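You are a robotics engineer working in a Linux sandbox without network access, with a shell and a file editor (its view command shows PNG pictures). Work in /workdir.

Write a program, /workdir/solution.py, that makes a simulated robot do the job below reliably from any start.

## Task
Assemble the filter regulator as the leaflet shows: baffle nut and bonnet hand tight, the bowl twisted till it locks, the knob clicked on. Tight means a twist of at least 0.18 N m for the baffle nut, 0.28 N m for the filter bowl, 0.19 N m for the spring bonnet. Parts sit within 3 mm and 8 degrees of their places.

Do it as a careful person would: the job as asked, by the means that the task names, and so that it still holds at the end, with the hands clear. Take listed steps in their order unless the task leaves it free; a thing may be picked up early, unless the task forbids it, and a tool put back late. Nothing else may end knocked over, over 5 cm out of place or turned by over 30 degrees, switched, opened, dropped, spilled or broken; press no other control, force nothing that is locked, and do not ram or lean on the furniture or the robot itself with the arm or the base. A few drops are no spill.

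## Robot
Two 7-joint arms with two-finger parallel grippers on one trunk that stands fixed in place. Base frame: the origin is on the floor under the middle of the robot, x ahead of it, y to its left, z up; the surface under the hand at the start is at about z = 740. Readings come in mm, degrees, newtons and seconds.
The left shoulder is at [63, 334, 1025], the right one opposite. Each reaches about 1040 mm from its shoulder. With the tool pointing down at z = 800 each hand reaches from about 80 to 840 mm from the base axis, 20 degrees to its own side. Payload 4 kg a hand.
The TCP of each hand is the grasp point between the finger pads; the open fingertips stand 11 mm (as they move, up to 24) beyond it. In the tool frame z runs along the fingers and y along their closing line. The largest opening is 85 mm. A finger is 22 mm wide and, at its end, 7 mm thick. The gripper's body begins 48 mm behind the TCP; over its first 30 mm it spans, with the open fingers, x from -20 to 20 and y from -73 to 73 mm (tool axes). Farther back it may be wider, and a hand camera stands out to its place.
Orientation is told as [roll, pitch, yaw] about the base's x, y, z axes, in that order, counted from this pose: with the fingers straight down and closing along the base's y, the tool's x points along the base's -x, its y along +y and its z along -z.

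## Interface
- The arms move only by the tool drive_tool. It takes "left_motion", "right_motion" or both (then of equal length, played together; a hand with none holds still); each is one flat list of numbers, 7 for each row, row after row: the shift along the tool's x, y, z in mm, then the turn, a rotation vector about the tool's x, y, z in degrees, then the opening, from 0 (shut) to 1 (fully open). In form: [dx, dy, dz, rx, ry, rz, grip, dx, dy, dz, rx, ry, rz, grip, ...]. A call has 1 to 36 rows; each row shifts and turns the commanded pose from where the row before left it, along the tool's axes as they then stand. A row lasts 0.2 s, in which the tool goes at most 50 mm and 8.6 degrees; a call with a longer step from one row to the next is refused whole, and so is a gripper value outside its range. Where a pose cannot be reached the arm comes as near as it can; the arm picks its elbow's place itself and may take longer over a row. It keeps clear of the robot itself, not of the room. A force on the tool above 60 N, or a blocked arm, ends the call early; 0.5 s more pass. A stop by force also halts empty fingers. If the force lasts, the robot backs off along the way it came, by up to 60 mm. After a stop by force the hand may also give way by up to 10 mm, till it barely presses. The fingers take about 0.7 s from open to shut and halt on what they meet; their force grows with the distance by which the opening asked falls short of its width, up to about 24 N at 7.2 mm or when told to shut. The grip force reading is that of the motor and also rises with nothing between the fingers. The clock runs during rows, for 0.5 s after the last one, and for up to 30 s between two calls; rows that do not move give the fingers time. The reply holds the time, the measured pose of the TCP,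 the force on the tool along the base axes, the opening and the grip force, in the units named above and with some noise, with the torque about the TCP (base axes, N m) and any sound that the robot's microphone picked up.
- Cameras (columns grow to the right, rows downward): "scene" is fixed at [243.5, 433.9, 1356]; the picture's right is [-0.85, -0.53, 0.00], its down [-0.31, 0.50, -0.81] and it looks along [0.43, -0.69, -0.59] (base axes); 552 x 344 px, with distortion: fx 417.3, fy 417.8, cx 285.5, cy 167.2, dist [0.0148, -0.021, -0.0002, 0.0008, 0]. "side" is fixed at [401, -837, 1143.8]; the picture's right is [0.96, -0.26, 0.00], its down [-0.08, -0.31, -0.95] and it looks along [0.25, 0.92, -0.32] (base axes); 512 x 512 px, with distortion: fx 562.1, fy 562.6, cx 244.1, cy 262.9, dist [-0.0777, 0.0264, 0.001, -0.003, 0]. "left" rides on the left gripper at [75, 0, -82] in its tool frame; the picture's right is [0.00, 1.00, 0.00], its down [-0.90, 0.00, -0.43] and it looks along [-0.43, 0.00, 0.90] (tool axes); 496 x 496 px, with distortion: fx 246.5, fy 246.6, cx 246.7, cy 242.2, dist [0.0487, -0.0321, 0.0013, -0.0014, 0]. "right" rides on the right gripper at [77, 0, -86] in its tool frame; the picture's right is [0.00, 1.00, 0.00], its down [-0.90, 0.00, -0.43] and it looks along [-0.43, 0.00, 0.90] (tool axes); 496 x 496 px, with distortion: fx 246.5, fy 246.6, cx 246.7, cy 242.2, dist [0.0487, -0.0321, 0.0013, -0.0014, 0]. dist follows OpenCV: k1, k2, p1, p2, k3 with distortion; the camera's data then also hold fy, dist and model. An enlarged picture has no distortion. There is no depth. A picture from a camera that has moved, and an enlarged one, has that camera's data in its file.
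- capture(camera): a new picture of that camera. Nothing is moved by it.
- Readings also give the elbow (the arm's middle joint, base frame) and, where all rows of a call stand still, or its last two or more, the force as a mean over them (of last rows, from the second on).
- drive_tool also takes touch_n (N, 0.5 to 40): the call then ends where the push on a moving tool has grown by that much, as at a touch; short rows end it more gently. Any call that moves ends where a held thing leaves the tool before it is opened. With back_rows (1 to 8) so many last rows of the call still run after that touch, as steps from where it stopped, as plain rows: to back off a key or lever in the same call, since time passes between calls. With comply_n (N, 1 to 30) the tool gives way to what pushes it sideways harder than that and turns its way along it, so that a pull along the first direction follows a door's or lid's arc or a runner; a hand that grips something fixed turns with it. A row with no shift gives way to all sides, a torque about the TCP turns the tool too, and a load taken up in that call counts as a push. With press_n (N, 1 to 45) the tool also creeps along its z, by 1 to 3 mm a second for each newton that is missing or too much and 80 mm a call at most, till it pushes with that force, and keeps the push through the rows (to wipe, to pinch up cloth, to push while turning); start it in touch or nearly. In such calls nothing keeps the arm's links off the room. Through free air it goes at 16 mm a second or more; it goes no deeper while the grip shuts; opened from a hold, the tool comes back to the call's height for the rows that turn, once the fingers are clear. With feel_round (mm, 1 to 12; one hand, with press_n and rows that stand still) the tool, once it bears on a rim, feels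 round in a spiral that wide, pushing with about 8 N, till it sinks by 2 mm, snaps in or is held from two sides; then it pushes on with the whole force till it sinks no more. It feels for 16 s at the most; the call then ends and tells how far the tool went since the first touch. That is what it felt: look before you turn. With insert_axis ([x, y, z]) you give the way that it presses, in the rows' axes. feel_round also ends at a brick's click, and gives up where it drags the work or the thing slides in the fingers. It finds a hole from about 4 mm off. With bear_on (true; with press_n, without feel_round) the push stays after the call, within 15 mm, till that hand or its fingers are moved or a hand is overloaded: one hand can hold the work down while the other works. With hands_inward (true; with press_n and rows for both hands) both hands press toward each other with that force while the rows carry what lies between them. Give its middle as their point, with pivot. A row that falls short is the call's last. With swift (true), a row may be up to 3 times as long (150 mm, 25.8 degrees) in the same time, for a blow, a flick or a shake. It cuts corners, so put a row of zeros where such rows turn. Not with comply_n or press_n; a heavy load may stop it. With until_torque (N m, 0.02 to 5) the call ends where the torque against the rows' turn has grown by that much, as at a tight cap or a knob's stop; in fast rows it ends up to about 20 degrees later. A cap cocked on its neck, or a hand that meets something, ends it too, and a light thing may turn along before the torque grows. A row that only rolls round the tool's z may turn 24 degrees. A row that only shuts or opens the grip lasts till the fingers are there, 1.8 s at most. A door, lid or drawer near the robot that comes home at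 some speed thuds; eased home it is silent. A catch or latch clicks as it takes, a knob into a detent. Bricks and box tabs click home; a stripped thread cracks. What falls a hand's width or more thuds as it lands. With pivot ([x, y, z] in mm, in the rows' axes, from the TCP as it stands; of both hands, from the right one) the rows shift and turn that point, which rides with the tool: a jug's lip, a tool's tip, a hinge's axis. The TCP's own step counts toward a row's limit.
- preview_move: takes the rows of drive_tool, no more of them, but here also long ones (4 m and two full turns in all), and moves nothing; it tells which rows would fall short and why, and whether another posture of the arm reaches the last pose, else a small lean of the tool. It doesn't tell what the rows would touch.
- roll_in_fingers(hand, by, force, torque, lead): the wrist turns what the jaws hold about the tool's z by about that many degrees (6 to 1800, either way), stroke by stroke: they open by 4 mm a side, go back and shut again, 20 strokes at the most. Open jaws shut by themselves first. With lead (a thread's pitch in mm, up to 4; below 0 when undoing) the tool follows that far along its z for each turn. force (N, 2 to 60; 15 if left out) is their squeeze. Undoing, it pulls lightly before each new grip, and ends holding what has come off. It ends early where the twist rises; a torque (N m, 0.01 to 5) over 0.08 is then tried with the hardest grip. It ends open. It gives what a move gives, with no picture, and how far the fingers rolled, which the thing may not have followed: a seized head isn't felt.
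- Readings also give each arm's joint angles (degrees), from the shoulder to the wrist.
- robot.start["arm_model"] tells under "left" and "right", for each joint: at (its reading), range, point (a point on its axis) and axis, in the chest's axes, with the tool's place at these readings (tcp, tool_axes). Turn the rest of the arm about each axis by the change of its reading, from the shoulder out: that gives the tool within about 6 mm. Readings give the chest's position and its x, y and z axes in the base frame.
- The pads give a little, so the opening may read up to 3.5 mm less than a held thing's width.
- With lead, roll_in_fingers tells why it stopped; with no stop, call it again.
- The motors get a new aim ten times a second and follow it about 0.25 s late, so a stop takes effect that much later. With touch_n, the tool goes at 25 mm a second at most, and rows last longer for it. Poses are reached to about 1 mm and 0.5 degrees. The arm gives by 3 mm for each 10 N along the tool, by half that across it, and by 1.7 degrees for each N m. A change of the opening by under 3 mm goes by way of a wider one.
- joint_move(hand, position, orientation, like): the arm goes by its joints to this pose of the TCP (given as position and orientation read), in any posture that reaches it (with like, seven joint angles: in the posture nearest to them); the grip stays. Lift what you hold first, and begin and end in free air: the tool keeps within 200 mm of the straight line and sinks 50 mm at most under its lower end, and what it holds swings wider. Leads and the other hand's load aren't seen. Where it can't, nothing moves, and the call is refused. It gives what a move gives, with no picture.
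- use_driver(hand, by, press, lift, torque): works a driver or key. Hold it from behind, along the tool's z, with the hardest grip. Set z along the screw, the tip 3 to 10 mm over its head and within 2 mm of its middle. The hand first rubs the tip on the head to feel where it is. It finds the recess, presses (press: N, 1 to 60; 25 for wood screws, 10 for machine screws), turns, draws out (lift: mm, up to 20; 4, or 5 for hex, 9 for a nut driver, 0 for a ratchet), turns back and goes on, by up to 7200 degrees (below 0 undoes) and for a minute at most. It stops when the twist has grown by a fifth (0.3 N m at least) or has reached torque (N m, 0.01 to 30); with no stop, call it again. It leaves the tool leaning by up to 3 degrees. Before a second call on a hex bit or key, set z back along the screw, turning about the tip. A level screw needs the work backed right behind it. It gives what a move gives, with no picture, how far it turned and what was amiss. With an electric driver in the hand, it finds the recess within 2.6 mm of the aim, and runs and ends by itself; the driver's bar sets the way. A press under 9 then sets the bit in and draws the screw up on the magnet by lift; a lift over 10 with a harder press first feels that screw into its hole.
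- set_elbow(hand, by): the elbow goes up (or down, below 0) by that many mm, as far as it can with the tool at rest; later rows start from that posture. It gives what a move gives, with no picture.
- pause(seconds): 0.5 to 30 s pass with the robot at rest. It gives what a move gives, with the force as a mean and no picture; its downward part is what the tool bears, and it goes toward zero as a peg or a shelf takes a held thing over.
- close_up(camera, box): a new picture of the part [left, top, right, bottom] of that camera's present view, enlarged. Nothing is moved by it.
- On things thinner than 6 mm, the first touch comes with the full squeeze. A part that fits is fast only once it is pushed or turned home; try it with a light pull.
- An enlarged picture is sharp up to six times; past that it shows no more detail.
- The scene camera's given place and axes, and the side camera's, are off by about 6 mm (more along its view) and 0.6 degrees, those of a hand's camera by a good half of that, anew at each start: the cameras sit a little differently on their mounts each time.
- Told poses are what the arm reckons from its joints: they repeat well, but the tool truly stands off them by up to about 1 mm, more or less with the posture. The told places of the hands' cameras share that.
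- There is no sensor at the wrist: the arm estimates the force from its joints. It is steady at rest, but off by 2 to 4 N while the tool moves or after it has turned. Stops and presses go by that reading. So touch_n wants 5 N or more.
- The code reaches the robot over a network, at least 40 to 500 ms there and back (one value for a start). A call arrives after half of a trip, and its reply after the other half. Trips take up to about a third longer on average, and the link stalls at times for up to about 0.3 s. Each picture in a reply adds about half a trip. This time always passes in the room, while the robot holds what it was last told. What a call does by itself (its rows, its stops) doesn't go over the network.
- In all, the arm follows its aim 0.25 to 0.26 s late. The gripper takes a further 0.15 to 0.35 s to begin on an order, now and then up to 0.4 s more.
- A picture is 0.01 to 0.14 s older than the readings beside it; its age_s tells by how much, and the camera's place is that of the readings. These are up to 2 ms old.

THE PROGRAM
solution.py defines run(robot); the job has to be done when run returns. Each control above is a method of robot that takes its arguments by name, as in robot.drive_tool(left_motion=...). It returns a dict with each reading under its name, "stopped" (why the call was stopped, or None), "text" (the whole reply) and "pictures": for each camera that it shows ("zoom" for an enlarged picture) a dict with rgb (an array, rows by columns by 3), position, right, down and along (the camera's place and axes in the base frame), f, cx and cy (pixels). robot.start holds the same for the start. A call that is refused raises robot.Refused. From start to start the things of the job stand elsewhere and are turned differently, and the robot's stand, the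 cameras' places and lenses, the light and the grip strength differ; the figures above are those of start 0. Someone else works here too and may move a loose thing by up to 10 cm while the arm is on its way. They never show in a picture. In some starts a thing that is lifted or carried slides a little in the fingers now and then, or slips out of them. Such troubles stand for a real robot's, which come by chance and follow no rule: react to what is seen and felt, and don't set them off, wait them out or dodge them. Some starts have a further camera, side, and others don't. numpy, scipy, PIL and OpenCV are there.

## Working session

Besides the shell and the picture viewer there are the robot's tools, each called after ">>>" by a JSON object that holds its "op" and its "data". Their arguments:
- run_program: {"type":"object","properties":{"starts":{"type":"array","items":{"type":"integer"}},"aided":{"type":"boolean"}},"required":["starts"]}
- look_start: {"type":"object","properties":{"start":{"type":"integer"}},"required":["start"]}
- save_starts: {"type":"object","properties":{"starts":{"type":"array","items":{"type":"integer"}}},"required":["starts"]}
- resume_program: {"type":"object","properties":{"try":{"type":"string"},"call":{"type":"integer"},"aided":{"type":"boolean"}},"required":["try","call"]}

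Start 0 reads:
time_s: 0.0
left_position: [374.0, 42.7, 1048.6]
left_orientation: [0.0, 0.0, 0.1]
left_wrist_force: [0.0, 0.0, 0.0]
left_torque: [0.0, 0.0, 0.0]
left_width: 85.2
left_grip_force: 0.1
left_joint angles: [39.1, 16.6, -4.4, 86.3, 1.3, 77.1, 136.4]
left_elbow: [156.1, 258.9, 1428.0]
right_position: [533.7, -329.6, 998.5]
right_orientation: [0.0, -0.1, -0.1]
right_wrist_force: [0.0, 0.0, 0.0]
right_torque: [0.0, 0.0, 0.0]
right_width: 85.2
right_grip_force: 0.0
right_joint angles: [-35.9, 39.3, -65.6, 82.4, 35.8, 80.9, 149.7]
right_elbow: [267.0, -491.1, 1353.9]
chest position: [-0.1, -0.0, 1024.7]
chest axes: [[1.0, 0.0004, 0.0], [-0.0004, 1.0, 0.0], [0.0, 0.0, 1.0]]
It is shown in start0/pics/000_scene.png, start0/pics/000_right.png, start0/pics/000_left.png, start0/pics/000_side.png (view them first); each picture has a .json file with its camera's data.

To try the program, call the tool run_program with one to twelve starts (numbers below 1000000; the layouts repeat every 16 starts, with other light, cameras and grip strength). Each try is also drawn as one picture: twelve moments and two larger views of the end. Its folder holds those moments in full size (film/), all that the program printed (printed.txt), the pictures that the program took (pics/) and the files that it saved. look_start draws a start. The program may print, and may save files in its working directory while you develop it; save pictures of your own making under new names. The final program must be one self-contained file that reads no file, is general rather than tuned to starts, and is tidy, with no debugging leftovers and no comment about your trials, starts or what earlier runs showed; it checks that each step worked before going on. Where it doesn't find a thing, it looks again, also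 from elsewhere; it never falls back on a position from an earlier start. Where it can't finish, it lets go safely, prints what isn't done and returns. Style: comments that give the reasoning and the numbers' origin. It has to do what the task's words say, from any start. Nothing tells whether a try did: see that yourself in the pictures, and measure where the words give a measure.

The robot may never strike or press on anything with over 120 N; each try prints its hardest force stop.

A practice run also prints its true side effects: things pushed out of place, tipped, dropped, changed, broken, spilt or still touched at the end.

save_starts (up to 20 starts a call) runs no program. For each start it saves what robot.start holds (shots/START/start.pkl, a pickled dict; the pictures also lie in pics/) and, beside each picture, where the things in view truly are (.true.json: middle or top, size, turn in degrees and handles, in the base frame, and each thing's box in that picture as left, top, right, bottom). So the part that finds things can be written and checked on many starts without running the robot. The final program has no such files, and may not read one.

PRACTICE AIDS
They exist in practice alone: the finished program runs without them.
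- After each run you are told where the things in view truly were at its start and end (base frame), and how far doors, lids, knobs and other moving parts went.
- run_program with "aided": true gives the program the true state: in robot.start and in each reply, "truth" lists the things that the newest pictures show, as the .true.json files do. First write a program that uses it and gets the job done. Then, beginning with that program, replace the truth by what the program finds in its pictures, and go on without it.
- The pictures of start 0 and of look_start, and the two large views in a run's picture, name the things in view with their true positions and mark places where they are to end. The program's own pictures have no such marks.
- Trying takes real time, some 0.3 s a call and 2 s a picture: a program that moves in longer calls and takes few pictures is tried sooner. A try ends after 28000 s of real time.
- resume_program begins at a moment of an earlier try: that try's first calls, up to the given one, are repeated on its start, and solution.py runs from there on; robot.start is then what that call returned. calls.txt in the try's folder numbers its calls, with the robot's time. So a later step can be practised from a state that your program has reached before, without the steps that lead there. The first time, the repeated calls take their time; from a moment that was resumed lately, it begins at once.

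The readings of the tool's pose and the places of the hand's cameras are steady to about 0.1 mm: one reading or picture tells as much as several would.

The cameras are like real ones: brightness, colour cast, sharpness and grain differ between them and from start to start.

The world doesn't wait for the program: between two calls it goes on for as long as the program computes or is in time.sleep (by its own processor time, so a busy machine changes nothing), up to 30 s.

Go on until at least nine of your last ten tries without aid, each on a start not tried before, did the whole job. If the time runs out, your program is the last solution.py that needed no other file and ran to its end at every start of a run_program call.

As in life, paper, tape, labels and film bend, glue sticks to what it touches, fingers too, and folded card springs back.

```bash
cd /workdir; ls -laR . | head -50; nproc; free -g; python3 -c "import cv2, numpy, scipy; print(cv2.__version__, numpy.__version__, scipy.__version__)"; python3 --version
```

```text
.:
total 16
drwxr-xr-x  4 agent agent 4096 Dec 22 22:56 .
drwxr-xr-x 22 root  root  4096 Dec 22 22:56 ..
drwxr-xr-x  2 agent agent 4096 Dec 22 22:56 pics
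drwxr-xr-x  3 agent agent 4096 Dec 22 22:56 start0

./pics:
total 8
drwxr-xr-x 2 agent agent 4096 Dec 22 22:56 .
drwxr-xr-x 4 agent agent 4096 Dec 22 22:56 ..

./start0:
total 12
drwxr-xr-x 3 agent agent 4096 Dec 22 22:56 .
drwxr-xr-x 4 agent agent 4096 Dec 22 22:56 ..
drwxr-xr-x 2 agent agent 4096 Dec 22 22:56 pics

./start0/pics:
total 1396
drwxr-xr-x 2 agent agent   4096 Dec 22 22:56 .
drwxr-xr-x 3 agent agent   4096 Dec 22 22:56 ..
-rw-r--r-- 1 agent agent    271 Jan  1  1970 000_left.json
-rw-r--r-- 1 agent agent 395857 Jan  1  1970 000_left.png
-rw-r--r-- 1 agent agent    272 Jan  1  1970 000_right.json
-rw-r--r-- 1 agent agent 342589 Jan  1  1970 000_right.png
-rw-r--r-- 1 agent agent    274 Jan  1  1970 000_scene.json
-rw-r--r-- 1 agent agent 298638 Jan  1  1970 000_scene.png
-rw-r--r-- 1 agent agent    273 Jan  1  1970 000_side.json
-rw-r--r-- 1 agent agent 363705 Jan  1  1970 000_side.png
2
               total        used        free      shared  buff/cache   available
Mem:               3           0           3           0           0           3
Swap:              0           0           0
4.12.0 2.3.5 1.16.1
Python 3.13.15
```

View /workdir/start0/pics/000_scene.png

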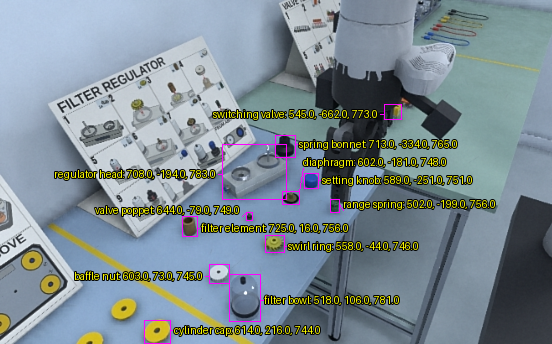

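View /workdir/start0/pics/000_right.png

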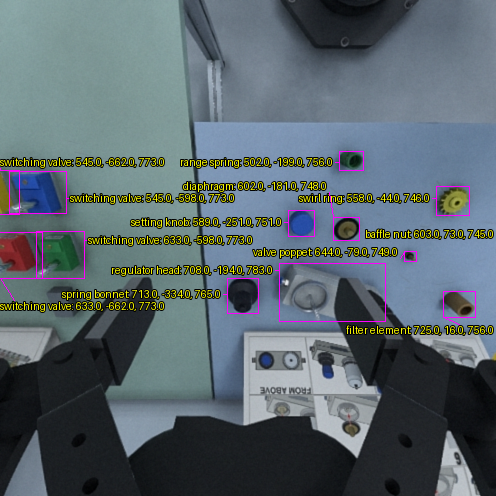

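View /workdir/start0/pics/000_left.png

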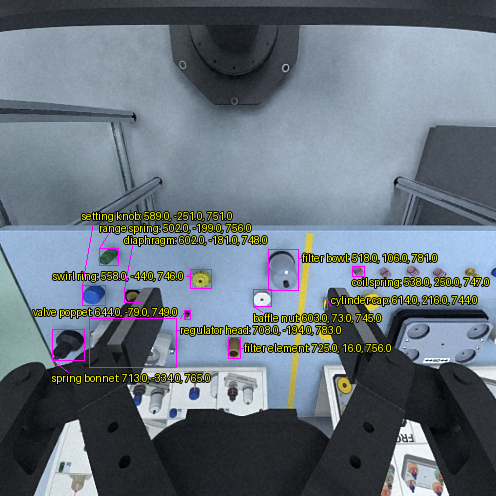

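View /workdir/start0/pics/000_side.png

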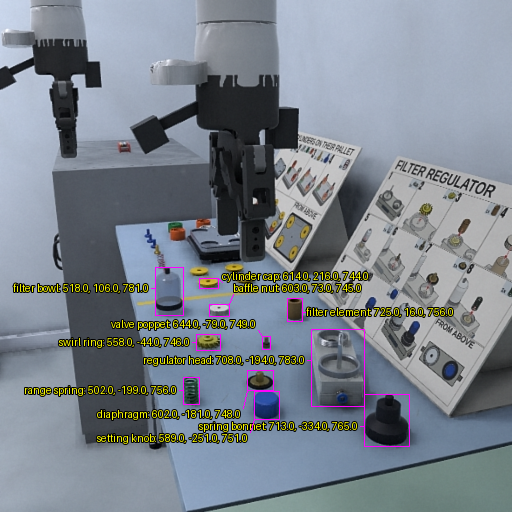

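>>> {"op": "save_starts", "data": {"starts": [0,1,2,3,4,5,6,7,8,9,10,11,12,13,14,15]}}

```text
shots/0: start.pkl, pics/000_scene.true.json, pics/000_right.true.json, pics/000_left.true.json, pics/000_side.true.json
shots/1: start.pkl, pics/000_scene.true.json, pics/000_right.true.json, pics/000_left.true.json, pics/000_side.true.json
shots/2: start.pkl, pics/000_scene.true.json, pics/000_right.true.json, pics/000_left.true.json, pics/000_side.true.json
shots/3: start.pkl, pics/000_scene.true.json, pics/000_right.true.json, pics/000_left.true.json, pics/000_side.true.json
shots/4: start.pkl, pics/000_scene.true.json, pics/000_right.true.json, pics/000_left.true.json, pics/000_side.true.json
shots/5: start.pkl, pics/000_scene.true.json, pics/000_right.true.json, pics/000_left.true.json, pics/000_side.true.json
shots/6: start.pkl, pics/000_scene.true.json, pics/000_right.true.json, pics/000_left.true.json, pics/000_side.true.json
shots/7: start.pkl, pics/000_scene.true.json, pics/000_right.true.json, pics/000_left.true.json, pics/000_side.true.json
shots/8: start.pkl, pics/000_scene.true.json, pics/000_right.true.json, pics/000_left.true.json, pics/000_side.true.json
shots/9: start.pkl, pics/000_scene.true.json, pics/000_right.true.json, pics/000_left.true.json, pics/000_side.true.json
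shots/10: start.pkl, pics/000_scene.true.json, pics/000_right.true.json, pics/000_left.true.json, pics/000_side.true.json
shots/11: start.pkl, pics/000_scene.true.json, pics/000_right.true.json, pics/000_left.true.json, pics/000_side.true.json
shots/12: start.pkl, pics/000_scene.true.json, pics/000_right.true.json, pics/000_left.true.json, pics/000_side.true.json
shots/13: start.pkl, pics/000_scene.true.json, pics/000_right.true.json, pics/000_left.true.json, pics/000_side.true.json
shots/14: start.pkl, pics/000_scene.true.json, pics/000_right.true.json, pics/000_left.true.json, pics/000_side.true.json
shots/15: start.pkl, pics/000_scene.true.json, pics/000_right.true.json, pics/000_left.true.json, pics/000_side.true.json
```

```bash
cd /workdir; cat start0/pics/*.json; pip list 2>/dev/null
```

```text
{"position": [298.4, 42.9, 1131.5], "right": [-0.0013, 1.0, 0.0002], "down": [0.9028, 0.0011, 0.4302], "along": [0.4302, 0.0007, -0.9028], "f": 246.5, "cx": 246.7, "cy": 242.2, "fy": 246.6, "dist": [0.0487, -0.0321, 0.0013, -0.0014, 0], "model": "radial", "age_s": 0.048}{"position": [457.0, -329.5, 1084.5], "right": [0.001, 1.0, 0.0003], "down": [0.9023, -0.001, 0.4311], "along": [0.4311, -0.0002, -0.9023], "f": 246.5, "cx": 246.7, "cy": 242.2, "fy": 246.6, "dist": [0.0487, -0.0321, 0.0013, -0.0014, 0], "model": "radial", "age_s": 0.024}{"position": [243.5, 433.9, 1356.0], "right": [-0.8502, -0.5265, 0.0], "down": [-0.3101, 0.5008, -0.8081], "along": [0.4254, -0.6871, -0.589], "f": 417.3, "cx": 285.5, "cy": 167.2, "fy": 417.8, "dist": [0.0148, -0.021, -0.0002, 0.0008, 0], "model": "radial", "age_s": 0.027}{"position": [401.0, -837.0, 1143.8], "right": [0.9649, -0.2625, 0.0], "down": [-0.0831, -0.3056, -0.9485], "along": [0.249, 0.9153, -0.3167], "f": 562.1, "cx": 244.1,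 "cy": 262.9, "fy": 562.6, "dist": [-0.0777, 0.0264, 0.001, -0.003, 0], "model": "radial", "age_s": 0.039}
```

```bash
cd /workdir; ls shots/0 shots/0/pics; cat shots/0/pics/000_right.true.json; echo; cat shots/0/pics/000_scene.true.json; python3 -c "
import pickle
s=pickle.load(open('shots/0/start.pkl','rb'))
for k,v in s.items():
    if k=='pictures':
        for c,p in v.items(): print(c,{a:(b if a!='rgb' else b.shape) for a,b in p.items()})
    else: print(k,repr(v))
"
```

```text
shots/0:
pics
start.pkl

shots/0/pics:
000_left.json
000_left.png
000_left.true.json
000_right.json
000_right.png
000_right.true.json
000_scene.json
000_scene.png
000_scene.true.json
000_side.json
000_side.png
000_side.true.json
{"time_s": 0.0, "things": [{"name": "regulator head", "centre": [708.0, -194.0, 783.0], "size": [172.0, 56.0, 87.0], "yaw": 72.0, "tilt": 0, "foot_top_z": [740.0, 827.0], "box": [279, 263, 385, 321]}, {"name": "swirl ring", "centre": [558.0, -44.0, 746.0], "size": [38.0, 36.0, 13.0], "yaw": -140.0, "tilt": 0, "foot_top_z": [740.0, 753.0], "box": [436, 186, 469, 215]}, {"name": "filter element", "centre": [725.0, 16.0, 756.0], "size": [26.0, 26.0, 32.0], "yaw": -125.0, "tilt": 0, "foot_top_z": [740.0, 772.0], "box": [443, 291, 475, 317]}, {"name": "valve poppet", "centre": [644.0, -79.0, 749.0], "size": [12.0, 12.0, 18.0], "yaw": 94.0, "tilt": 0, "foot_top_z": [740.0, 758.0], "box": [404, 251, 416, 261]}, {"name": "diaphragm", "centre": [602.0, -181.0, 748.0], "size": [37.0, 37.0, 17.0], "yaw": -178.0, "tilt": 0, "foot_top_z": [740.0, 757.0], "box": [333, 217, 359, 240]}, {"name": "range spring", "centre": [502.0, -199.0, 756.0], "size": [19.0, 19.0, 32.0], "yaw": -37.0, "tilt": 0, "foot_top_z": [740.0, 772.0], "box": [339, 151, 363, 170]}, {"name": "baffle nut", "centre":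 [603.0, 73.0, 745.0], "size": [35.0, 33.0, 10.0], "yaw": -170.0, "tilt": 0, "foot_top_z": [740.0, 750.0], "box": [505, 220, 525, 244]}, {"name": "filter bowl", "centre": [518.0, 106.0, 781.0], "size": [49.0, 49.0, 82.0], "yaw": -92.0, "tilt": 0, "foot_top_z": [740.0, 822.0]}, {"name": "spring bonnet", "centre": [713.0, -334.0, 765.0], "size": [51.0, 51.0, 51.0], "yaw": -100.0, "tilt": 0, "foot_top_z": [740.0, 791.0], "box": [227, 278, 258, 313]}, {"name": "setting knob", "centre": [589.0, -251.0, 751.0], "size": [33.0, 33.0, 22.0], "yaw": 164.0, "tilt": 0, "foot_top_z": [740.0, 762.0], "box": [288, 210, 314, 236]}, {"name": "switching valve", "centre": [545.0, -598.0, 773.0], "size": [30.0, 50.0, 66.0], "yaw": -90.0, "tilt": 0, "foot_top_z": [740.0, 806.0], "box": [9, 171, 66, 213]}, {"name": "switching valve", "centre": [633.0, -598.0, 773.0], "size": [30.0, 50.0, 66.0], "yaw": -90.0, "tilt": 0, "foot_top_z": [740.0, 806.0], "box": [36, 231, 84, 278]}, {"name": "coil spring", "centre": [538.0, 250.0, 747.0], "size": [15.0, 15.0, 14.0], "yaw": 120.0, "tilt": 0, "foot_top_z": [740.0, 754.0]}, {"name": "switching valve", "centre": [545.0, -662.0, 773.0], "size": [30.0, 50.0, 66.0], "yaw": -90.0, "tilt": 0, "foot_top_z": [740.0, 806.0], "box": [-34, 170, 19, 214]}, {"name": "switching valve", "centre": [633.0, -662.0, 773.0], "size": [30.0, 50.0, 66.0], "yaw": -90.0, "tilt": 0, "foot_top_z": [740.0, 806.0], "box": [-13, 232, 42, 278]}, {"name": "cylinder cap", "centre": [614.0, 216.0, 744.0], "size": [40.0, 40.0, 8.0], "yaw": -55.0, "tilt": 0, "foot_top_z": [740.0, 748.0]}]}
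{"time_s": 0.0, "things": [{"name": "regulator head", "centre": [708.0, -194.0, 783.0], "size": [172.0, 56.0, 87.0], "yaw": 72.0, "tilt": 0, "foot_top_z": [740.0, 827.0], "box": [222, 144, 286, 199]}, {"name": "swirl ring", "centre": [558.0, -44.0, 746.0], "size": [38.0, 36.0, 13.0], "yaw": -140.0, "tilt": 0, "foot_top_z": [740.0, 753.0], "box": [265, 235, 284, 252]}, {"name": "filter element", "centre": [725.0, 16.0, 756.0], "size": [26.0, 26.0, 32.0], "yaw": -125.0, "tilt": 0, "foot_top_z": [740.0, 772.0], "box": [182, 216, 197, 236]}, {"name": "valve poppet", "centre": [644.0, -79.0, 749.0], "size": [12.0, 12.0, 18.0], "yaw": 94.0, "tilt": 0, "foot_top_z": [740.0, 758.0], "box": [246, 212, 252, 220]}, {"name": "diaphragm", "centre": [602.0, -181.0, 748.0], "size": [37.0, 37.0, 17.0], "yaw": -178.0, "tilt": 0, "foot_top_z": [740.0, 757.0], "box": [282, 191, 299, 204]}, {"name": "range spring", "centre": [502.0, -199.0, 756.0], "size": [19.0, 19.0, 32.0], "yaw": -37.0, "tilt": 0, "foot_top_z": [740.0, 772.0], "box": [330, 199, 339, 212]}, {"name": "baffle nut", "centre": [603.0, 73.0, 745.0], "size": [35.0, 33.0, 10.0], "yaw": -170.0, "tilt": 0, "foot_top_z": [740.0, 750.0], "box": [209, 264, 229, 283]}, {"name": "filter bowl", "centre": [518.0, 106.0, 781.0], "size": [49.0, 49.0, 82.0], "yaw": -92.0, "tilt": 0, "foot_top_z": [740.0, 822.0], "box": [229, 274, 260, 321]}, {"name": "spring bonnet", "centre": [713.0, -334.0, 765.0], "size": [51.0, 51.0, 51.0], "yaw": -100.0, "tilt": 0, "foot_top_z": [740.0, 791.0], "box": [275, 135, 295, 157]}, {"name": "setting knob", "centre": [589.0, -251.0, 751.0], "size": [33.0, 33.0, 22.0], "yaw": 164.0, "tilt": 0, "foot_top_z": [740.0, 762.0], "box": [304, 173, 318, 188]}, {"name": "switching valve", "centre": [545.0, -598.0, 773.0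], "size": [30.0, 50.0, 66.0], "yaw": -90.0, "tilt": 0, "foot_top_z": [740.0, 806.0]}, {"name": "switching valve", "centre": [633.0, -598.0, 773.0], "size": [30.0, 50.0, 66.0], "yaw": -90.0, "tilt": 0, "foot_top_z": [740.0, 806.0]}, {"name": "coil spring", "centre": [538.0, 250.0, 747.0], "size": [15.0, 15.0, 14.0], "yaw": 120.0, "tilt": 0, "foot_top_z": [740.0, 754.0]}, {"name": "switching valve", "centre": [545.0, -662.0, 773.0], "size": [30.0, 50.0, 66.0], "yaw": -90.0, "tilt": 0, "foot_top_z": [740.0, 806.0], "box": [384, 104, 401, 119]}, {"name": "switching valve", "centre": [633.0, -662.0, 773.0], "size": [30.0, 50.0, 66.0], "yaw": -90.0, "tilt": 0, "foot_top_z": [740.0, 806.0]}, {"name": "cylinder cap", "centre": [614.0, 216.0, 744.0], "size": [40.0, 40.0, 8.0], "yaw": -55.0, "tilt": 0, "foot_top_z": [740.0, 748.0], "box": [144, 320, 170, 343]}]}stopped None
text 'time_s: 0.0\nleft_position: [374.0, 42.7, 1048.6]\nleft_orientation: [0.0, 0.0, 0.1]\nleft_wrist_force: [0.0, 0.0, 0.0]\nleft_torque: [0.0, 0.0, 0.0]\nleft_width: 85.2\nleft_grip_force: 0.1\nleft_joint angles: [39.1, 16.6, -4.4, 86.3, 1.3, 77.1, 136.4]\nleft_elbow: [156.1, 258.9, 1428.0]\nright_position: [533.7, -329.6, 998.5]\nright_orientation: [0.0, -0.1, -0.1]\nright_wrist_force: [0.0, 0.0, 0.0]\nright_torque: [0.0, 0.0, 0.0]\nright_width: 85.2\nright_grip_force: 0.0\nright_joint angles: [-35.9, 39.3, -65.6, 82.4, 35.8, 80.9, 149.7]\nright_elbow: [267.0, -491.1, 1353.9]\nchest position: [-0.1, -0.0, 1024.7]\nchest axes: [[1.0, 0.0004, 0.0], [-0.0004, 1.0, 0.0], [0.0, 0.0, 1.0]]'
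time_s 0.0
left_position [374.0, 42.7, 1048.6]
left_orientation [0.0, 0.0, 0.1]
left_wrist_force [0.0, 0.0, 0.0]
left_torque [0.0, 0.0, 0.0]
left_width 85.2
left_grip_force 0.1
left_joint angles [39.1, 16.6, -4.4, 86.3, 1.3, 77.1, 136.4]
left_elbow [156.1, 258.9, 1428.0]
right_position [533.7, -329.6, 998.5]
right_orientation [0.0, -0.1, -0.1]
right_wrist_force [0.0, 0.0, 0.0]
right_torque [0.0, 0.0, 0.0]
right_width 85.2
right_grip_force 0.0
right_joint angles [-35.9, 39.3, -65.6, 82.4, 35.8, 80.9, 149.7]
right_elbow [267.0, -491.1, 1353.9]
chest position [-0.1, -0.0, 1024.7]
chest axes [[1.0, 0.0004, 0.0], [-0.0004, 1.0, 0.0], [0.0, 0.0, 1.0]]
scene {'position': array([ 243.5,  433.9, 1356. ]), 'right': array([-0.8502, -0.5265,  0.    ]), 'down': array([-0.3101,  0.5008, -0.8081]), 'along': array([ 0.4254, -0.6871, -0.589 ]), 'f': 417.3, 'cx': 285.5, 'cy': 167.2, 'fy': 417.8, 'dist': array([ 0.0148, -0.021 , -0.0002,  0.0008,  0.    ]), 'model': 'radial', 'age_s': 0.027, 'rgb': (344, 552, 3)}
right {'position': array([ 457. , -329.5, 1084.5]), 'right': array([1.e-03, 1.e+00, 3.e-04]), 'down': array([ 0.9023, -0.001 ,  0.4311]), 'along': array([ 4.311e-01, -2.000e-04, -9.023e-01]), 'f': 246.5, 'cx': 246.7, 'cy': 242.2, 'fy': 246.6, 'dist': array([ 0.0487, -0.0321,  0.0013, -0.0014,  0.    ]), 'model': 'radial', 'age_s': 0.024, 'rgb': (496, 496, 3)}
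left {'position': array([ 298.4,   42.9, 1131.5]), 'right': array([-1.3e-03,  1.0e+00,  2.0e-04]), 'down': array([0.9028, 0.0011, 0.4302]), 'along': array([ 4.302e-01,  7.000e-04, -9.028e-01]), 'f': 246.5, 'cx': 246.7, 'cy': 242.2, 'fy': 246.6, 'dist': array([ 0.0487, -0.0321,  0.0013, -0.0014,  0.    ]), 'model': 'radial', 'age_s': 0.048, 'rgb': (496, 496, 3)}
side {'position': array([ 401. , -837. , 1143.8]), 'right': array([ 0.9649, -0.2625,  0.    ]), 'down': array([-0.0831, -0.3056, -0.9485]), 'along': array([ 0.249 ,  0.9153, -0.3167]), 'f': 562.1, 'cx': 244.1, 'cy': 262.9, 'fy': 562.6, 'dist': array([-0.0777,  0.0264,  0.001 , -0.003 ,  0.    ]), 'model': 'radial', 'age_s': 0.039, 'rgb': (512, 512, 3)}
arm_model {'left': {'at': [39.07, 16.62, -4.41, 86.32, 1.31, 77.13, 136.38], 'range': [[-175.0, 175.0], [-126.0, 126.0], [-175.0, 175.0], [2.0, 145.0], [-175.0, 175.0], [-117.0, 117.0], [-175.0, 175.0]], 'point': [[60.0, 330.0, -128.4], [63.4, 334.2, 0.0], [114.1, 301.2, 201.6], [156.5, 258.6, 403.3], [299.3, 113.9, 357.0], [374.0, 42.6, 333.3], [373.8, 42.5, 165.9]], 'axis': [[0.0, 0.0, -1.0], [0.6302, 0.7764, 0.0], [0.2221, -0.1803, 0.9582], [0.6856, 0.7277, -0.022], [0.7061, -0.672, -0.2231], [0.6895, 0.7243, 0.0003], [0.0, 0.0004, -1.0]], 'slides': [False, False, False, False, False, False, False], 'tcp': [373.8, 42.6, 23.8], 'tool_axes': [[-1.0, -0.0006, 0.0], [-0.0006, 1.0, 0.0004], [0.0, 0.0004, -1.0]]}, 'right': {'at': [-35.86, 39.34, -65.57, 82.39, 35.79, 80.87, 149.72], 'range': [[-175.0, 175.0], [-126.0, 126.0], [-175.0, 175.0], [2.0, 145.0], [-175.0, 175.0], [-117.0, 117.0], [-175.0, 175.0]], 'point': [[60.0, -330.0, -128.4], [56.9, -334.4, 0.0], [161.2, -417.6, 162.7], [267.2, -491.0, 329.1], [443.0, -382.7, 300.0], [533.3, -330.0, 283.3], [533.5, -329.8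, 115.9]], 'axis': [[0.0, 0.0, 1.0], [0.5858, 0.8104, 0.0], [-0.5137, 0.3713, -0.7734], [-0.3285, 0.7477, 0.5771], [-0.8536, -0.4965, 0.1574], [-0.5029, 0.8644, -0.0004], [-0.0012, -0.0003, 1.0]], 'slides': [False, False, False, False, False, False, False], 'tcp': [533.6, -329.8, -26.2], 'tool_axes': [[-1.0, 0.0016, -0.0012], [0.0016, 1.0, 0.0003], [0.0012, 0.0003, -1.0]]}}
```

```bash
cd /workdir; cat > /tmp/sum.py <<'E'
import json,glob,pickle,numpy as np
from PIL import Image
names=["regulator head","swirl ring","filter element","baffle nut","filter bowl","valve poppet","diaphragm","range spring","spring bonnet","setting knob"]
for i in range(16):
    s=pickle.load(open(f'shots/{i}/start.pkl','rb'))
    t=json.load(open(f'shots/{i}/pics/000_scene.true.json'))
    print('==',i,list(s['pictures']),s['left_position'],s['right_position'],s['chest position'], s['chest axes'][0], s['left_orientation'],s['right_orientation'])
    for th in t['things']:
        if th['name'] in names: print('   ',th['name'],th['centre'],th['size'],th['yaw'],th['tilt'],th['foot_top_z'])
ims=[pickle.load(open(f'shots/{i}/start.pkl','rb'))['pictures']['scene']['rgb'] for i in range(16)]
print([a.shape for a in ims])
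H=max(a.shape[0] for a in ims);W=max(a.shape[1] for a in ims)
M=np.zeros((4*H,4*W,3),np.uint8)
for i,a in enumerate(ims): M[(i//4)*H:(i//4)*H+a.shape[0],(i%4)*W:(i%4)*W+a.shape[1]]=a
Image.fromarray(M).save('pics/scenes.png')
E
python3 /tmp/sum.py
```

```text
== 0 ['scene', 'right', 'left', 'side'] [374.0, 42.7, 1048.6] [533.7, -329.6, 998.5] [-0.1, -0.0, 1024.7] [1.0, 0.0004, 0.0] [0.0, 0.0, 0.1] [0.0, -0.1, -0.1]
    regulator head [708.0, -194.0, 783.0] [172.0, 56.0, 87.0] 72.0 0 [740.0, 827.0]
    swirl ring [558.0, -44.0, 746.0] [38.0, 36.0, 13.0] -140.0 0 [740.0, 753.0]
    filter element [725.0, 16.0, 756.0] [26.0, 26.0, 32.0] -125.0 0 [740.0, 772.0]
    valve poppet [644.0, -79.0, 749.0] [12.0, 12.0, 18.0] 94.0 0 [740.0, 758.0]
    diaphragm [602.0, -181.0, 748.0] [37.0, 37.0, 17.0] -178.0 0 [740.0, 757.0]
    range spring [502.0, -199.0, 756.0] [19.0, 19.0, 32.0] -37.0 0 [740.0, 772.0]
    baffle nut [603.0, 73.0, 745.0] [35.0, 33.0, 10.0] -170.0 0 [740.0, 750.0]
    filter bowl [518.0, 106.0, 781.0] [49.0, 49.0, 82.0] -92.0 0 [740.0, 822.0]
    spring bonnet [713.0, -334.0, 765.0] [51.0, 51.0, 51.0] -100.0 0 [740.0, 791.0]
    setting knob [589.0, -251.0, 751.0] [33.0, 33.0, 22.0] 164.0 0 [740.0, 762.0]
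== 1 ['scene', 'right', 'left', 'side'] [424.8, 176.6, 1066.9] [416.2, -195.7, 1087.0] [-0.1, -0.0, 1024.9] [1.0, 0.0004, 0.0] [0.0, -0.2, 0.0] [0.0, 0.0, 0.0]
    regulator head [657.0, 36.0, 783.0] [172.0, 56.0, 87.0] -21.0 0 [740.0, 827.0]
    swirl ring [504.0, -64.0, 746.0] [38.0, 36.0, 13.0] 33.0 0 [740.0, 753.0]
    filter element [701.0, 228.0, 756.0] [26.0, 26.0, 32.0] -69.0 0 [740.0, 772.0]
    valve poppet [611.0, -50.0, 749.0] [12.0, 12.0, 18.0] 146.0 0 [740.0, 758.0]
    diaphragm [725.0, -212.0, 748.0] [37.0, 37.0, 17.0] 7.0 0 [740.0, 757.0]
    range spring [614.0, -88.0, 756.0] [19.0, 19.0, 32.0] -46.0 0 [740.0, 772.0]
    baffle nut [516.0, 47.0, 745.0] [35.0, 33.0, 10.0] -130.0 0 [740.0, 750.0]
    filter bowl [562.0, 235.0, 781.0] [49.0, 49.0, 82.0] 126.0 0 [740.0, 822.0]
    spring bonnet [712.0, -86.0, 765.0] [51.0, 51.0, 51.0] 149.0 0 [740.0, 791.0]
    setting knob [636.0, -247.0, 751.0] [33.0, 33.0, 22.0] 136.0 0 [740.0, 762.0]
== 2 ['scene', 'right', 'left', 'side'] [430.2, 162.0, 1056.0] [547.1, -305.3, 993.6] [0.2, -0.1, 1024.8] [1.0, 0.0004, 0.0] [0.0, 0.0, 0.0] [0.1, 0.1, 0.0]
    regulator head [606.0, 1.0, 783.0] [172.0, 56.0, 87.0] -37.0 0 [740.0, 827.0]
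    swirl ring [531.0, 192.0, 746.0] [38.0, 36.0, 13.0] 70.0 0 [740.0, 753.0]
    filter element [522.0, 127.0, 756.0] [26.0, 26.0, 32.0] -79.0 0 [740.0, 772.0]
    valve poppet [754.0, 155.0, 749.0] [12.0, 12.0, 18.0] -89.0 0 [740.0, 758.0]
    diaphragm [753.0, -152.0, 748.0] [37.0, 37.0, 17.0] 104.0 0 [740.0, 757.0]
    range spring [701.0, -134.0, 756.0] [19.0, 19.0, 32.0] 104.0 0 [740.0, 772.0]
    baffle nut [647.0, 141.0, 745.0] [35.0, 33.0, 10.0] -123.0 0 [740.0, 750.0]
    filter bowl [617.0, 222.0, 781.0] [49.0, 49.0, 82.0] 172.0 0 [740.0, 822.0]
    spring bonnet [630.0, -196.0, 765.0] [51.0, 51.0, 51.0] -52.0 0 [740.0, 791.0]
    setting knob [757.0, 62.0, 751.0] [33.0, 33.0, 22.0] -133.0 0 [740.0, 762.0]
== 3 ['scene', 'right', 'left', 'side'] [444.9, 116.8, 1089.3] [410.6, -207.4, 1097.7] [0.1, 0.0, 1024.7] [1.0, 0.0004, 0.0] [0.0, 0.0, 0.1] [0.0, -0.1, 0.0]
    regulator head [687.0, -7.0, 783.0] [172.0, 56.0, 87.0] -64.0 0 [740.0, 827.0]
    swirl ring [579.0, 71.0, 746.0] [38.0, 36.0, 13.0] 40.0 0 [740.0, 753.0]
    filter element [586.0, -47.0, 756.0] [26.0, 26.0, 32.0] 31.0 0 [740.0, 772.0]
    valve poppet [527.0, -79.0, 749.0] [12.0, 12.0, 18.0] -175.0 0 [740.0, 758.0]
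    diaphragm [668.0, 130.0, 748.0] [37.0, 37.0, 17.0] 103.0 0 [740.0, 757.0]
    range spring [779.0, -262.0, 756.0] [19.0, 19.0, 32.0] 159.0 0 [740.0, 772.0]
    baffle nut [792.0, -104.0, 745.0] [35.0, 33.0, 10.0] -121.0 0 [740.0, 750.0]
    filter bowl [650.0, 246.0, 781.0] [49.0, 49.0, 82.0] 172.0 0 [740.0, 822.0]
    spring bonnet [568.0, -178.0, 765.0] [51.0, 51.0, 51.0] -63.0 0 [740.0, 791.0]
    setting knob [654.0, -228.0, 751.0] [33.0, 33.0, 22.0] -111.0 0 [740.0, 762.0]
== 4 ['scene', 'right', 'left', 'side'] [510.8, 185.3, 993.4] [484.5, -246.8, 1074.3] [0.1, -0.1, 1024.7] [1.0, 0.0004, 0.0] [0.0, 0.0, 0.0] [0.1, 0.0, -0.2]
    regulator head [694.0, -67.0, 783.0] [172.0, 56.0, 87.0] 19.0 0 [740.0, 827.0]
    swirl ring [662.0, 34.0, 746.0] [38.0, 36.0, 13.0] 80.0 0 [740.0, 753.0]
    filter element [593.0, 38.0, 756.0] [26.0, 26.0, 32.0] 142.0 0 [740.0, 772.0]
    valve poppet [759.0, 62.0, 749.0] [12.0, 12.0, 18.0] -177.0 0 [740.0, 758.0]
    diaphragm [668.0, -251.0, 748.0] [37.0, 37.0, 17.0] -140.0 0 [740.0, 757.0]
    range spring [580.0, 103.0, 756.0] [19.0, 19.0, 32.0] 164.0 0 [740.0, 772.0]
    baffle nut [561.0, 153.0, 745.0] [35.0, 33.0, 10.0] -180.0 0 [740.0, 750.0]
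    filter bowl [678.0, 139.0, 781.0] [49.0, 49.0, 82.0] 3.0 0 [740.0, 822.0]
    spring bonnet [570.0, -171.0, 765.0] [51.0, 51.0, 51.0] -88.0 0 [740.0, 791.0]
    setting knob [734.0, -159.0, 751.0] [33.0, 33.0, 22.0] 94.0 0 [740.0, 762.0]
== 5 ['scene', 'right', 'left', 'side'] [481.5, 251.9, 1084.5] [435.4, -146.0, 1065.2] [0.0, 0.1, 1024.9] [1.0, 0.0004, 0.0] [0.0, 0.0, 0.1] [0.0, 0.0, 0.1]
    regulator head [657.0, 9.0, 783.0] [172.0, 56.0, 87.0] -87.0 0 [740.0, 827.0]
    swirl ring [609.0, 138.0, 746.0] [38.0, 36.0, 13.0] 47.0 0 [740.0, 753.0]
    filter element [622.0, 254.0, 756.0] [26.0, 26.0, 32.0] -154.0 0 [740.0, 772.0]
    valve poppet [759.0, 92.0, 749.0] [12.0, 12.0, 18.0] 70.0 0 [740.0, 758.0]
    diaphragm [547.0, 43.0, 748.0] [37.0, 37.0, 17.0] -104.0 0 [740.0, 757.0]
    range spring [514.0, -133.0, 756.0] [19.0, 19.0, 32.0] -36.0 0 [740.0, 772.0]
    baffle nut [725.0, 266.0, 745.0] [35.0, 33.0, 10.0] -46.0 0 [740.0, 750.0]
    filter bowl [531.0, 174.0, 781.0] [49.0, 49.0, 82.0] -157.0 0 [740.0, 822.0]
    spring bonnet [665.0, -174.0, 765.0] [51.0, 51.0, 51.0] 7.0 0 [740.0, 791.0]
    setting knob [538.0, -24.0, 751.0] [33.0, 33.0, 22.0] -17.0 0 [740.0, 762.0]
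== 6 ['scene', 'right', 'left', 'side'] [494.0, 226.3, 1063.6] [479.3, -257.1, 994.8] [0.0, 0.1, 1024.7] [1.0, 0.0004, 0.0] [0.0, 0.0, 0.0] [0.1, 0.0, -0.1]
    regulator head [699.0, -22.0, 783.0] [172.0, 56.0, 87.0] 74.0 0 [740.0, 827.0]
    swirl ring [513.0, 72.0, 746.0] [38.0, 36.0, 13.0] -125.0 0 [740.0, 753.0]
    filter element [682.0, -206.0, 756.0] [26.0, 26.0, 32.0] -5.0 0 [740.0, 772.0]
    valve poppet [764.0, -183.0, 749.0] [12.0, 12.0, 18.0] -142.0 0 [740.0, 758.0]
    diaphragm [589.0, 25.0, 748.0] [37.0, 37.0, 17.0] 172.0 0 [740.0, 757.0]
    range spring [561.0, -40.0, 756.0] [19.0, 19.0, 32.0] -17.0 0 [740.0, 772.0]
    baffle nut [707.0, 152.0, 745.0] [35.0, 33.0, 10.0] -163.0 0 [740.0, 750.0]
    filter bowl [555.0, 222.0, 781.0] [49.0, 49.0, 82.0] 51.0 0 [740.0, 822.0]
    spring bonnet [493.0, -100.0, 765.0] [51.0, 51.0, 51.0] 104.0 0 [740.0, 791.0]
    setting knob [604.0, -225.0, 751.0] [33.0, 33.0, 22.0] 114.0 0 [740.0, 762.0]
== 7 ['scene', 'right', 'left', 'side'] [494.4, 226.2, 1032.7] [492.4, -229.5, 1039.1] [-0.2, -0.1, 1024.8] [1.0, 0.0004, 0.0] [0.0, 0.0, 0.1] [0.0, 0.0, 0.1]
    regulator head [722.0, -90.0, 783.0] [172.0, 56.0, 87.0] 73.0 0 [740.0, 827.0]
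    swirl ring [609.0, -279.0, 746.0] [38.0, 36.0, 13.0] 86.0 0 [740.0, 753.0]
    filter element [661.0, 136.0, 756.0] [26.0, 26.0, 32.0] 122.0 0 [740.0, 772.0]
    valve poppet [754.0, 30.0, 749.0] [12.0, 12.0, 18.0] -88.0 0 [740.0, 758.0]
    diaphragm [575.0, 161.0, 748.0] [37.0, 37.0, 17.0] -11.0 0 [740.0, 757.0]
    range spring [763.0, 72.0, 756.0] [19.0, 19.0, 32.0] -36.0 0 [740.0, 772.0]
    baffle nut [687.0, 50.0, 745.0] [35.0, 33.0, 10.0] -144.0 0 [740.0, 750.0]
    filter bowl [572.0, -23.0, 781.0] [49.0, 49.0, 82.0] -46.0 0 [740.0, 822.0]
    spring bonnet [463.0, -149.0, 765.0] [51.0, 51.0, 51.0] -61.0 0 [740.0, 791.0]
    setting knob [666.0, -260.0, 751.0] [33.0, 33.0, 22.0] 29.0 0 [740.0, 762.0]
== 8 ['scene', 'right', 'left', 'side'] [491.0, 232.4, 1059.0] [531.4, -228.7, 992.2] [0.1, 0.0, 1024.8] [1.0, 0.0, 0.0] [0.0, 0.1, 0.1] [0.0, 0.0, 0.0]
    regulator head [691.0, 89.0, 783.0] [172.0, 56.0, 87.0] -162.0 0 [740.0, 827.0]
    swirl ring [749.0, 193.0, 746.0] [38.0, 36.0, 13.0] -111.0 0 [740.0, 753.0]
    filter element [566.0, -34.0, 756.0] [26.0, 26.0, 32.0] 8.0 0 [740.0, 772.0]
    valve poppet [555.0, 74.0, 749.0] [12.0, 12.0, 18.0] 64.0 0 [740.0, 758.0]
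    diaphragm [625.0, -25.0, 748.0] [37.0, 37.0, 17.0] 177.0 0 [740.0, 757.0]
    range spring [552.0, 157.0, 756.0] [19.0, 19.0, 32.0] -57.0 0 [740.0, 772.0]
    baffle nut [727.0, 252.0, 745.0] [35.0, 33.0, 10.0] 94.0 0 [740.0, 750.0]
    filter bowl [632.0, 242.0, 781.0] [49.0, 49.0, 82.0] -170.0 0 [740.0, 822.0]
    spring bonnet [589.0, -226.0, 765.0] [51.0, 51.0, 51.0] 75.0 0 [740.0, 791.0]
    setting knob [727.0, -173.0, 751.0] [33.0, 33.0, 22.0] 49.0 0 [740.0, 762.0]
== 9 ['scene', 'right', 'left', 'side'] [442.5, 124.5, 1056.1] [484.1, -247.7, 1065.9] [-0.0, -0.0, 1024.6] [1.0, 0.0004, 0.0] [0.0, 0.0, 0.0] [0.0, -0.1, 0.0]
    regulator head [729.0, -105.0, 783.0] [172.0, 56.0, 87.0] -101.0 0 [740.0, 827.0]
    swirl ring [623.0, -151.0, 746.0] [38.0, 36.0, 13.0] 37.0 0 [740.0, 753.0]
    filter element [574.0, -86.0, 756.0] [26.0, 26.0, 32.0] 123.0 0 [740.0, 772.0]
    valve poppet [602.0, 106.0, 749.0] [12.0, 12.0, 18.0] 146.0 0 [740.0, 758.0]
    diaphragm [548.0, -9.0, 748.0] [37.0, 37.0, 17.0] 147.0 0 [740.0, 757.0]
    range spring [686.0, 55.0, 756.0] [19.0, 19.0, 32.0] -129.0 0 [740.0, 772.0]
    baffle nut [550.0, 68.0, 745.0] [35.0, 33.0, 10.0] 72.0 0 [740.0, 750.0]
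    filter bowl [532.0, -186.0, 781.0] [49.0, 49.0, 82.0] -19.0 0 [740.0, 822.0]
    spring bonnet [568.0, -323.0, 765.0] [51.0, 51.0, 51.0] 96.0 0 [740.0, 791.0]
    setting knob [691.0, -279.0, 751.0] [33.0, 33.0, 22.0] -131.0 0 [740.0, 762.0]
== 10 ['scene', 'right', 'left', 'side'] [502.5, 207.2, 1053.5] [481.6, -252.5, 1065.9] [0.1, 0.2, 1024.8] [1.0, 0.0004, 0.0] [0.0, -0.1, 0.0] [0.0, -0.1, -0.1]
    regulator head [729.0, 34.0, 783.0] [172.0, 56.0, 87.0] -79.0 0 [740.0, 827.0]
    swirl ring [638.0, 288.0, 746.0] [38.0, 36.0, 13.0] -13.0 0 [740.0, 753.0]
    filter element [572.0, 100.0, 756.0] [26.0, 26.0, 32.0] -159.0 0 [740.0, 772.0]
    valve poppet [629.0, 131.0, 749.0] [12.0, 12.0, 18.0] 124.0 0 [740.0, 758.0]
    diaphragm [615.0, -48.0, 748.0] [37.0, 37.0, 17.0] -52.0 0 [740.0, 757.0]
    range spring [675.0, -211.0, 756.0] [19.0, 19.0, 32.0] 24.0 0 [740.0, 772.0]
    baffle nut [511.0, 71.0, 745.0] [35.0, 33.0, 10.0] 134.0 0 [740.0, 750.0]
    filter bowl [710.0, 231.0, 781.0] [49.0, 49.0, 82.0] -75.0 0 [740.0, 822.0]
    spring bonnet [695.0, -145.0, 765.0] [51.0, 51.0, 51.0] -90.0 0 [740.0, 791.0]
    setting knob [544.0, -75.0, 751.0] [33.0, 33.0, 22.0] 63.0 0 [740.0, 762.0]
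== 11 ['scene', 'right', 'left', 'side'] [463.0, 285.1, 1045.6] [499.2, -215.8, 1044.6] [0.1, 0.0, 1025.0] [1.0, 0.0004, 0.0] [-0.1, -0.1, 0.1] [0.1, -0.1, 0.0]
    regulator head [707.0, 32.0, 783.0] [172.0, 56.0, 87.0] -119.0 0 [740.0, 827.0]
    swirl ring [738.0, 180.0, 746.0] [38.0, 36.0, 13.0] 73.0 0 [740.0, 753.0]
    filter element [567.0, 228.0, 756.0] [26.0, 26.0, 32.0] -153.0 0 [740.0, 772.0]
    valve poppet [758.0, -109.0, 749.0] [12.0, 12.0, 18.0] -143.0 0 [740.0, 758.0]
    diaphragm [558.0, 7.0, 748.0] [37.0, 37.0, 17.0] -156.0 0 [740.0, 757.0]
    range spring [569.0, 76.0, 756.0] [19.0, 19.0, 32.0] -155.0 0 [740.0, 772.0]
    baffle nut [655.0, 210.0, 745.0] [35.0, 33.0, 10.0] 54.0 0 [740.0, 750.0]
    filter bowl [590.0, -157.0, 781.0] [49.0, 49.0, 82.0] -58.0 0 [740.0, 822.0]
    spring bonnet [631.0, -246.0, 765.0] [51.0, 51.0, 51.0] 130.0 0 [740.0, 791.0]
    setting knob [742.0, -164.0, 751.0] [33.0, 33.0, 22.0] 77.0 0 [740.0, 762.0]
== 12 ['scene', 'right', 'left', 'side'] [507.2, 194.8, 1008.5] [431.4, -160.3, 1094.6] [-0.0, 0.0, 1024.8] [1.0, 0.0, 0.0] [0.0, -0.1, 0.0] [0.0, -0.1, -0.1]
    regulator head [709.0, -74.0, 783.0] [172.0, 56.0, 87.0] 5.0 0 [740.0, 827.0]
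    swirl ring [581.0, 83.0, 746.0] [38.0, 36.0, 13.0] 32.0 0 [740.0, 753.0]
    filter element [679.0, 165.0, 756.0] [26.0, 26.0, 32.0] -172.0 0 [740.0, 772.0]
    valve poppet [654.0, 70.0, 749.0] [12.0, 12.0, 18.0] -30.0 0 [740.0, 758.0]
    diaphragm [799.0, -163.0, 748.0] [37.0, 37.0, 17.0] -94.0 0 [740.0, 757.0]
    range spring [632.0, -276.0, 756.0] [19.0, 19.0, 32.0] -168.0 0 [740.0, 772.0]
    baffle nut [734.0, 188.0, 745.0] [35.0, 33.0, 10.0] -145.0 0 [740.0, 750.0]
    filter bowl [546.0, -135.0, 781.0] [49.0, 49.0, 82.0] 70.0 0 [740.0, 822.0]
    spring bonnet [693.0, -172.0, 765.0] [51.0, 51.0, 51.0] -25.0 0 [740.0, 791.0]
    setting knob [737.0, 104.0, 751.0] [33.0, 33.0, 22.0] -69.0 0 [740.0, 762.0]
== 13 ['scene', 'right', 'left', 'side'] [475.8, 262.9, 1093.5] [502.8, -206.4, 1043.2] [-0.1, 0.0, 1024.6] [1.0, 0.0004, 0.0] [0.0, -0.1, 0.1] [0.0, 0.0, 0.0]
    regulator head [719.0, -16.0, 783.0] [172.0, 56.0, 87.0] 9.0 0 [740.0, 827.0]
    swirl ring [714.0, 93.0, 746.0] [38.0, 36.0, 13.0] 122.0 0 [740.0, 753.0]
    filter element [699.0, 299.0, 756.0] [26.0, 26.0, 32.0] -54.0 0 [740.0, 772.0]
    valve poppet [558.0, 281.0, 749.0] [12.0, 12.0, 18.0] 153.0 0 [740.0, 758.0]
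    diaphragm [582.0, -125.0, 748.0] [37.0, 37.0, 17.0] -82.0 0 [740.0, 757.0]
    range spring [599.0, 72.0, 756.0] [19.0, 19.0, 32.0] 162.0 0 [740.0, 772.0]
    baffle nut [685.0, 237.0, 745.0] [35.0, 33.0, 10.0] 70.0 0 [740.0, 750.0]
    filter bowl [764.0, 190.0, 781.0] [49.0, 49.0, 82.0] -52.0 0 [740.0, 822.0]
    spring bonnet [755.0, -162.0, 765.0] [51.0, 51.0, 51.0] 164.0 0 [740.0, 791.0]
    setting knob [602.0, 124.0, 751.0] [33.0, 33.0, 22.0] -12.0 0 [740.0, 762.0]
== 14 ['scene', 'right', 'left', 'side'] [430.9, 161.1, 1060.3] [477.1, -260.3, 1025.9] [-0.0, -0.2, 1024.9] [1.0, 0.0004, 0.0] [0.0, 0.0, 0.1] [0.0, 0.0, 0.0]
    regulator head [680.0, 19.0, 783.0] [172.0, 56.0, 87.0] -91.0 0 [740.0, 827.0]
    swirl ring [521.0, 95.0, 746.0] [38.0, 36.0, 13.0] 40.0 0 [740.0, 753.0]
    filter element [602.0, 58.0, 756.0] [26.0, 26.0, 32.0] 108.0 0 [740.0, 772.0]
    valve poppet [659.0, -141.0, 749.0] [12.0, 12.0, 18.0] -152.0 0 [740.0, 758.0]
    diaphragm [539.0, -238.0, 748.0] [37.0, 37.0, 17.0] -13.0 0 [740.0, 757.0]
    range spring [506.0, 3.0, 756.0] [19.0, 19.0, 32.0] -117.0 0 [740.0, 772.0]
    baffle nut [582.0, -57.0, 745.0] [35.0, 33.0, 10.0] 165.0 0 [740.0, 750.0]
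    filter bowl [599.0, 118.0, 781.0] [49.0, 49.0, 82.0] 88.0 0 [740.0, 822.0]
    spring bonnet [687.0, -219.0, 765.0] [51.0, 51.0, 51.0] -176.0 0 [740.0, 791.0]
    setting knob [518.0, -97.0, 751.0] [33.0, 33.0, 22.0] 98.0 0 [740.0, 762.0]
== 15 ['scene', 'right', 'left', 'side'] [531.2, 115.0, 1019.3] [453.9, -299.2, 1080.3] [0.1, 0.0, 1024.7] [1.0, 0.0004, 0.0] [0.0, 0.0, 0.0] [0.0, 0.0, 0.0]
    regulator head [723.0, -138.0, 783.0] [172.0, 56.0, 87.0] -89.0 0 [740.0, 827.0]
    swirl ring [606.0, -287.0, 746.0] [38.0, 36.0, 13.0] -4.0 0 [740.0, 753.0]
    filter element [594.0, 141.0, 756.0] [26.0, 26.0, 32.0] -117.0 0 [740.0, 772.0]
    valve poppet [628.0, -161.0, 749.0] [12.0, 12.0, 18.0] -74.0 0 [740.0, 758.0]
    diaphragm [596.0, -225.0, 748.0] [37.0, 37.0, 17.0] -103.0 0 [740.0, 757.0]
    range spring [652.0, -7.0, 756.0] [19.0, 19.0, 32.0] 75.0 0 [740.0, 772.0]
    baffle nut [584.0, 53.0, 745.0] [35.0, 33.0, 10.0] 96.0 0 [740.0, 750.0]
    filter bowl [655.0, 67.0, 781.0] [49.0, 49.0, 82.0] 34.0 0 [740.0, 822.0]
    spring bonnet [720.0, -304.0, 765.0] [51.0, 51.0, 51.0] 11.0 0 [740.0, 791.0]
    setting knob [786.0, -88.0, 751.0] [33.0, 33.0, 22.0] -88.0 0 [740.0, 762.0]
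[(344, 552, 3), (344, 552, 3), (344, 552, 3), (344, 552, 3), (344, 552, 3), (344, 552, 3), (344, 552, 3), (344, 552, 3), (344, 552, 3), (344, 552, 3), (344, 552, 3), (344, 552, 3), (344, 552, 3), (344, 552, 3), (344, 552, 3), (344, 552, 3)]
```

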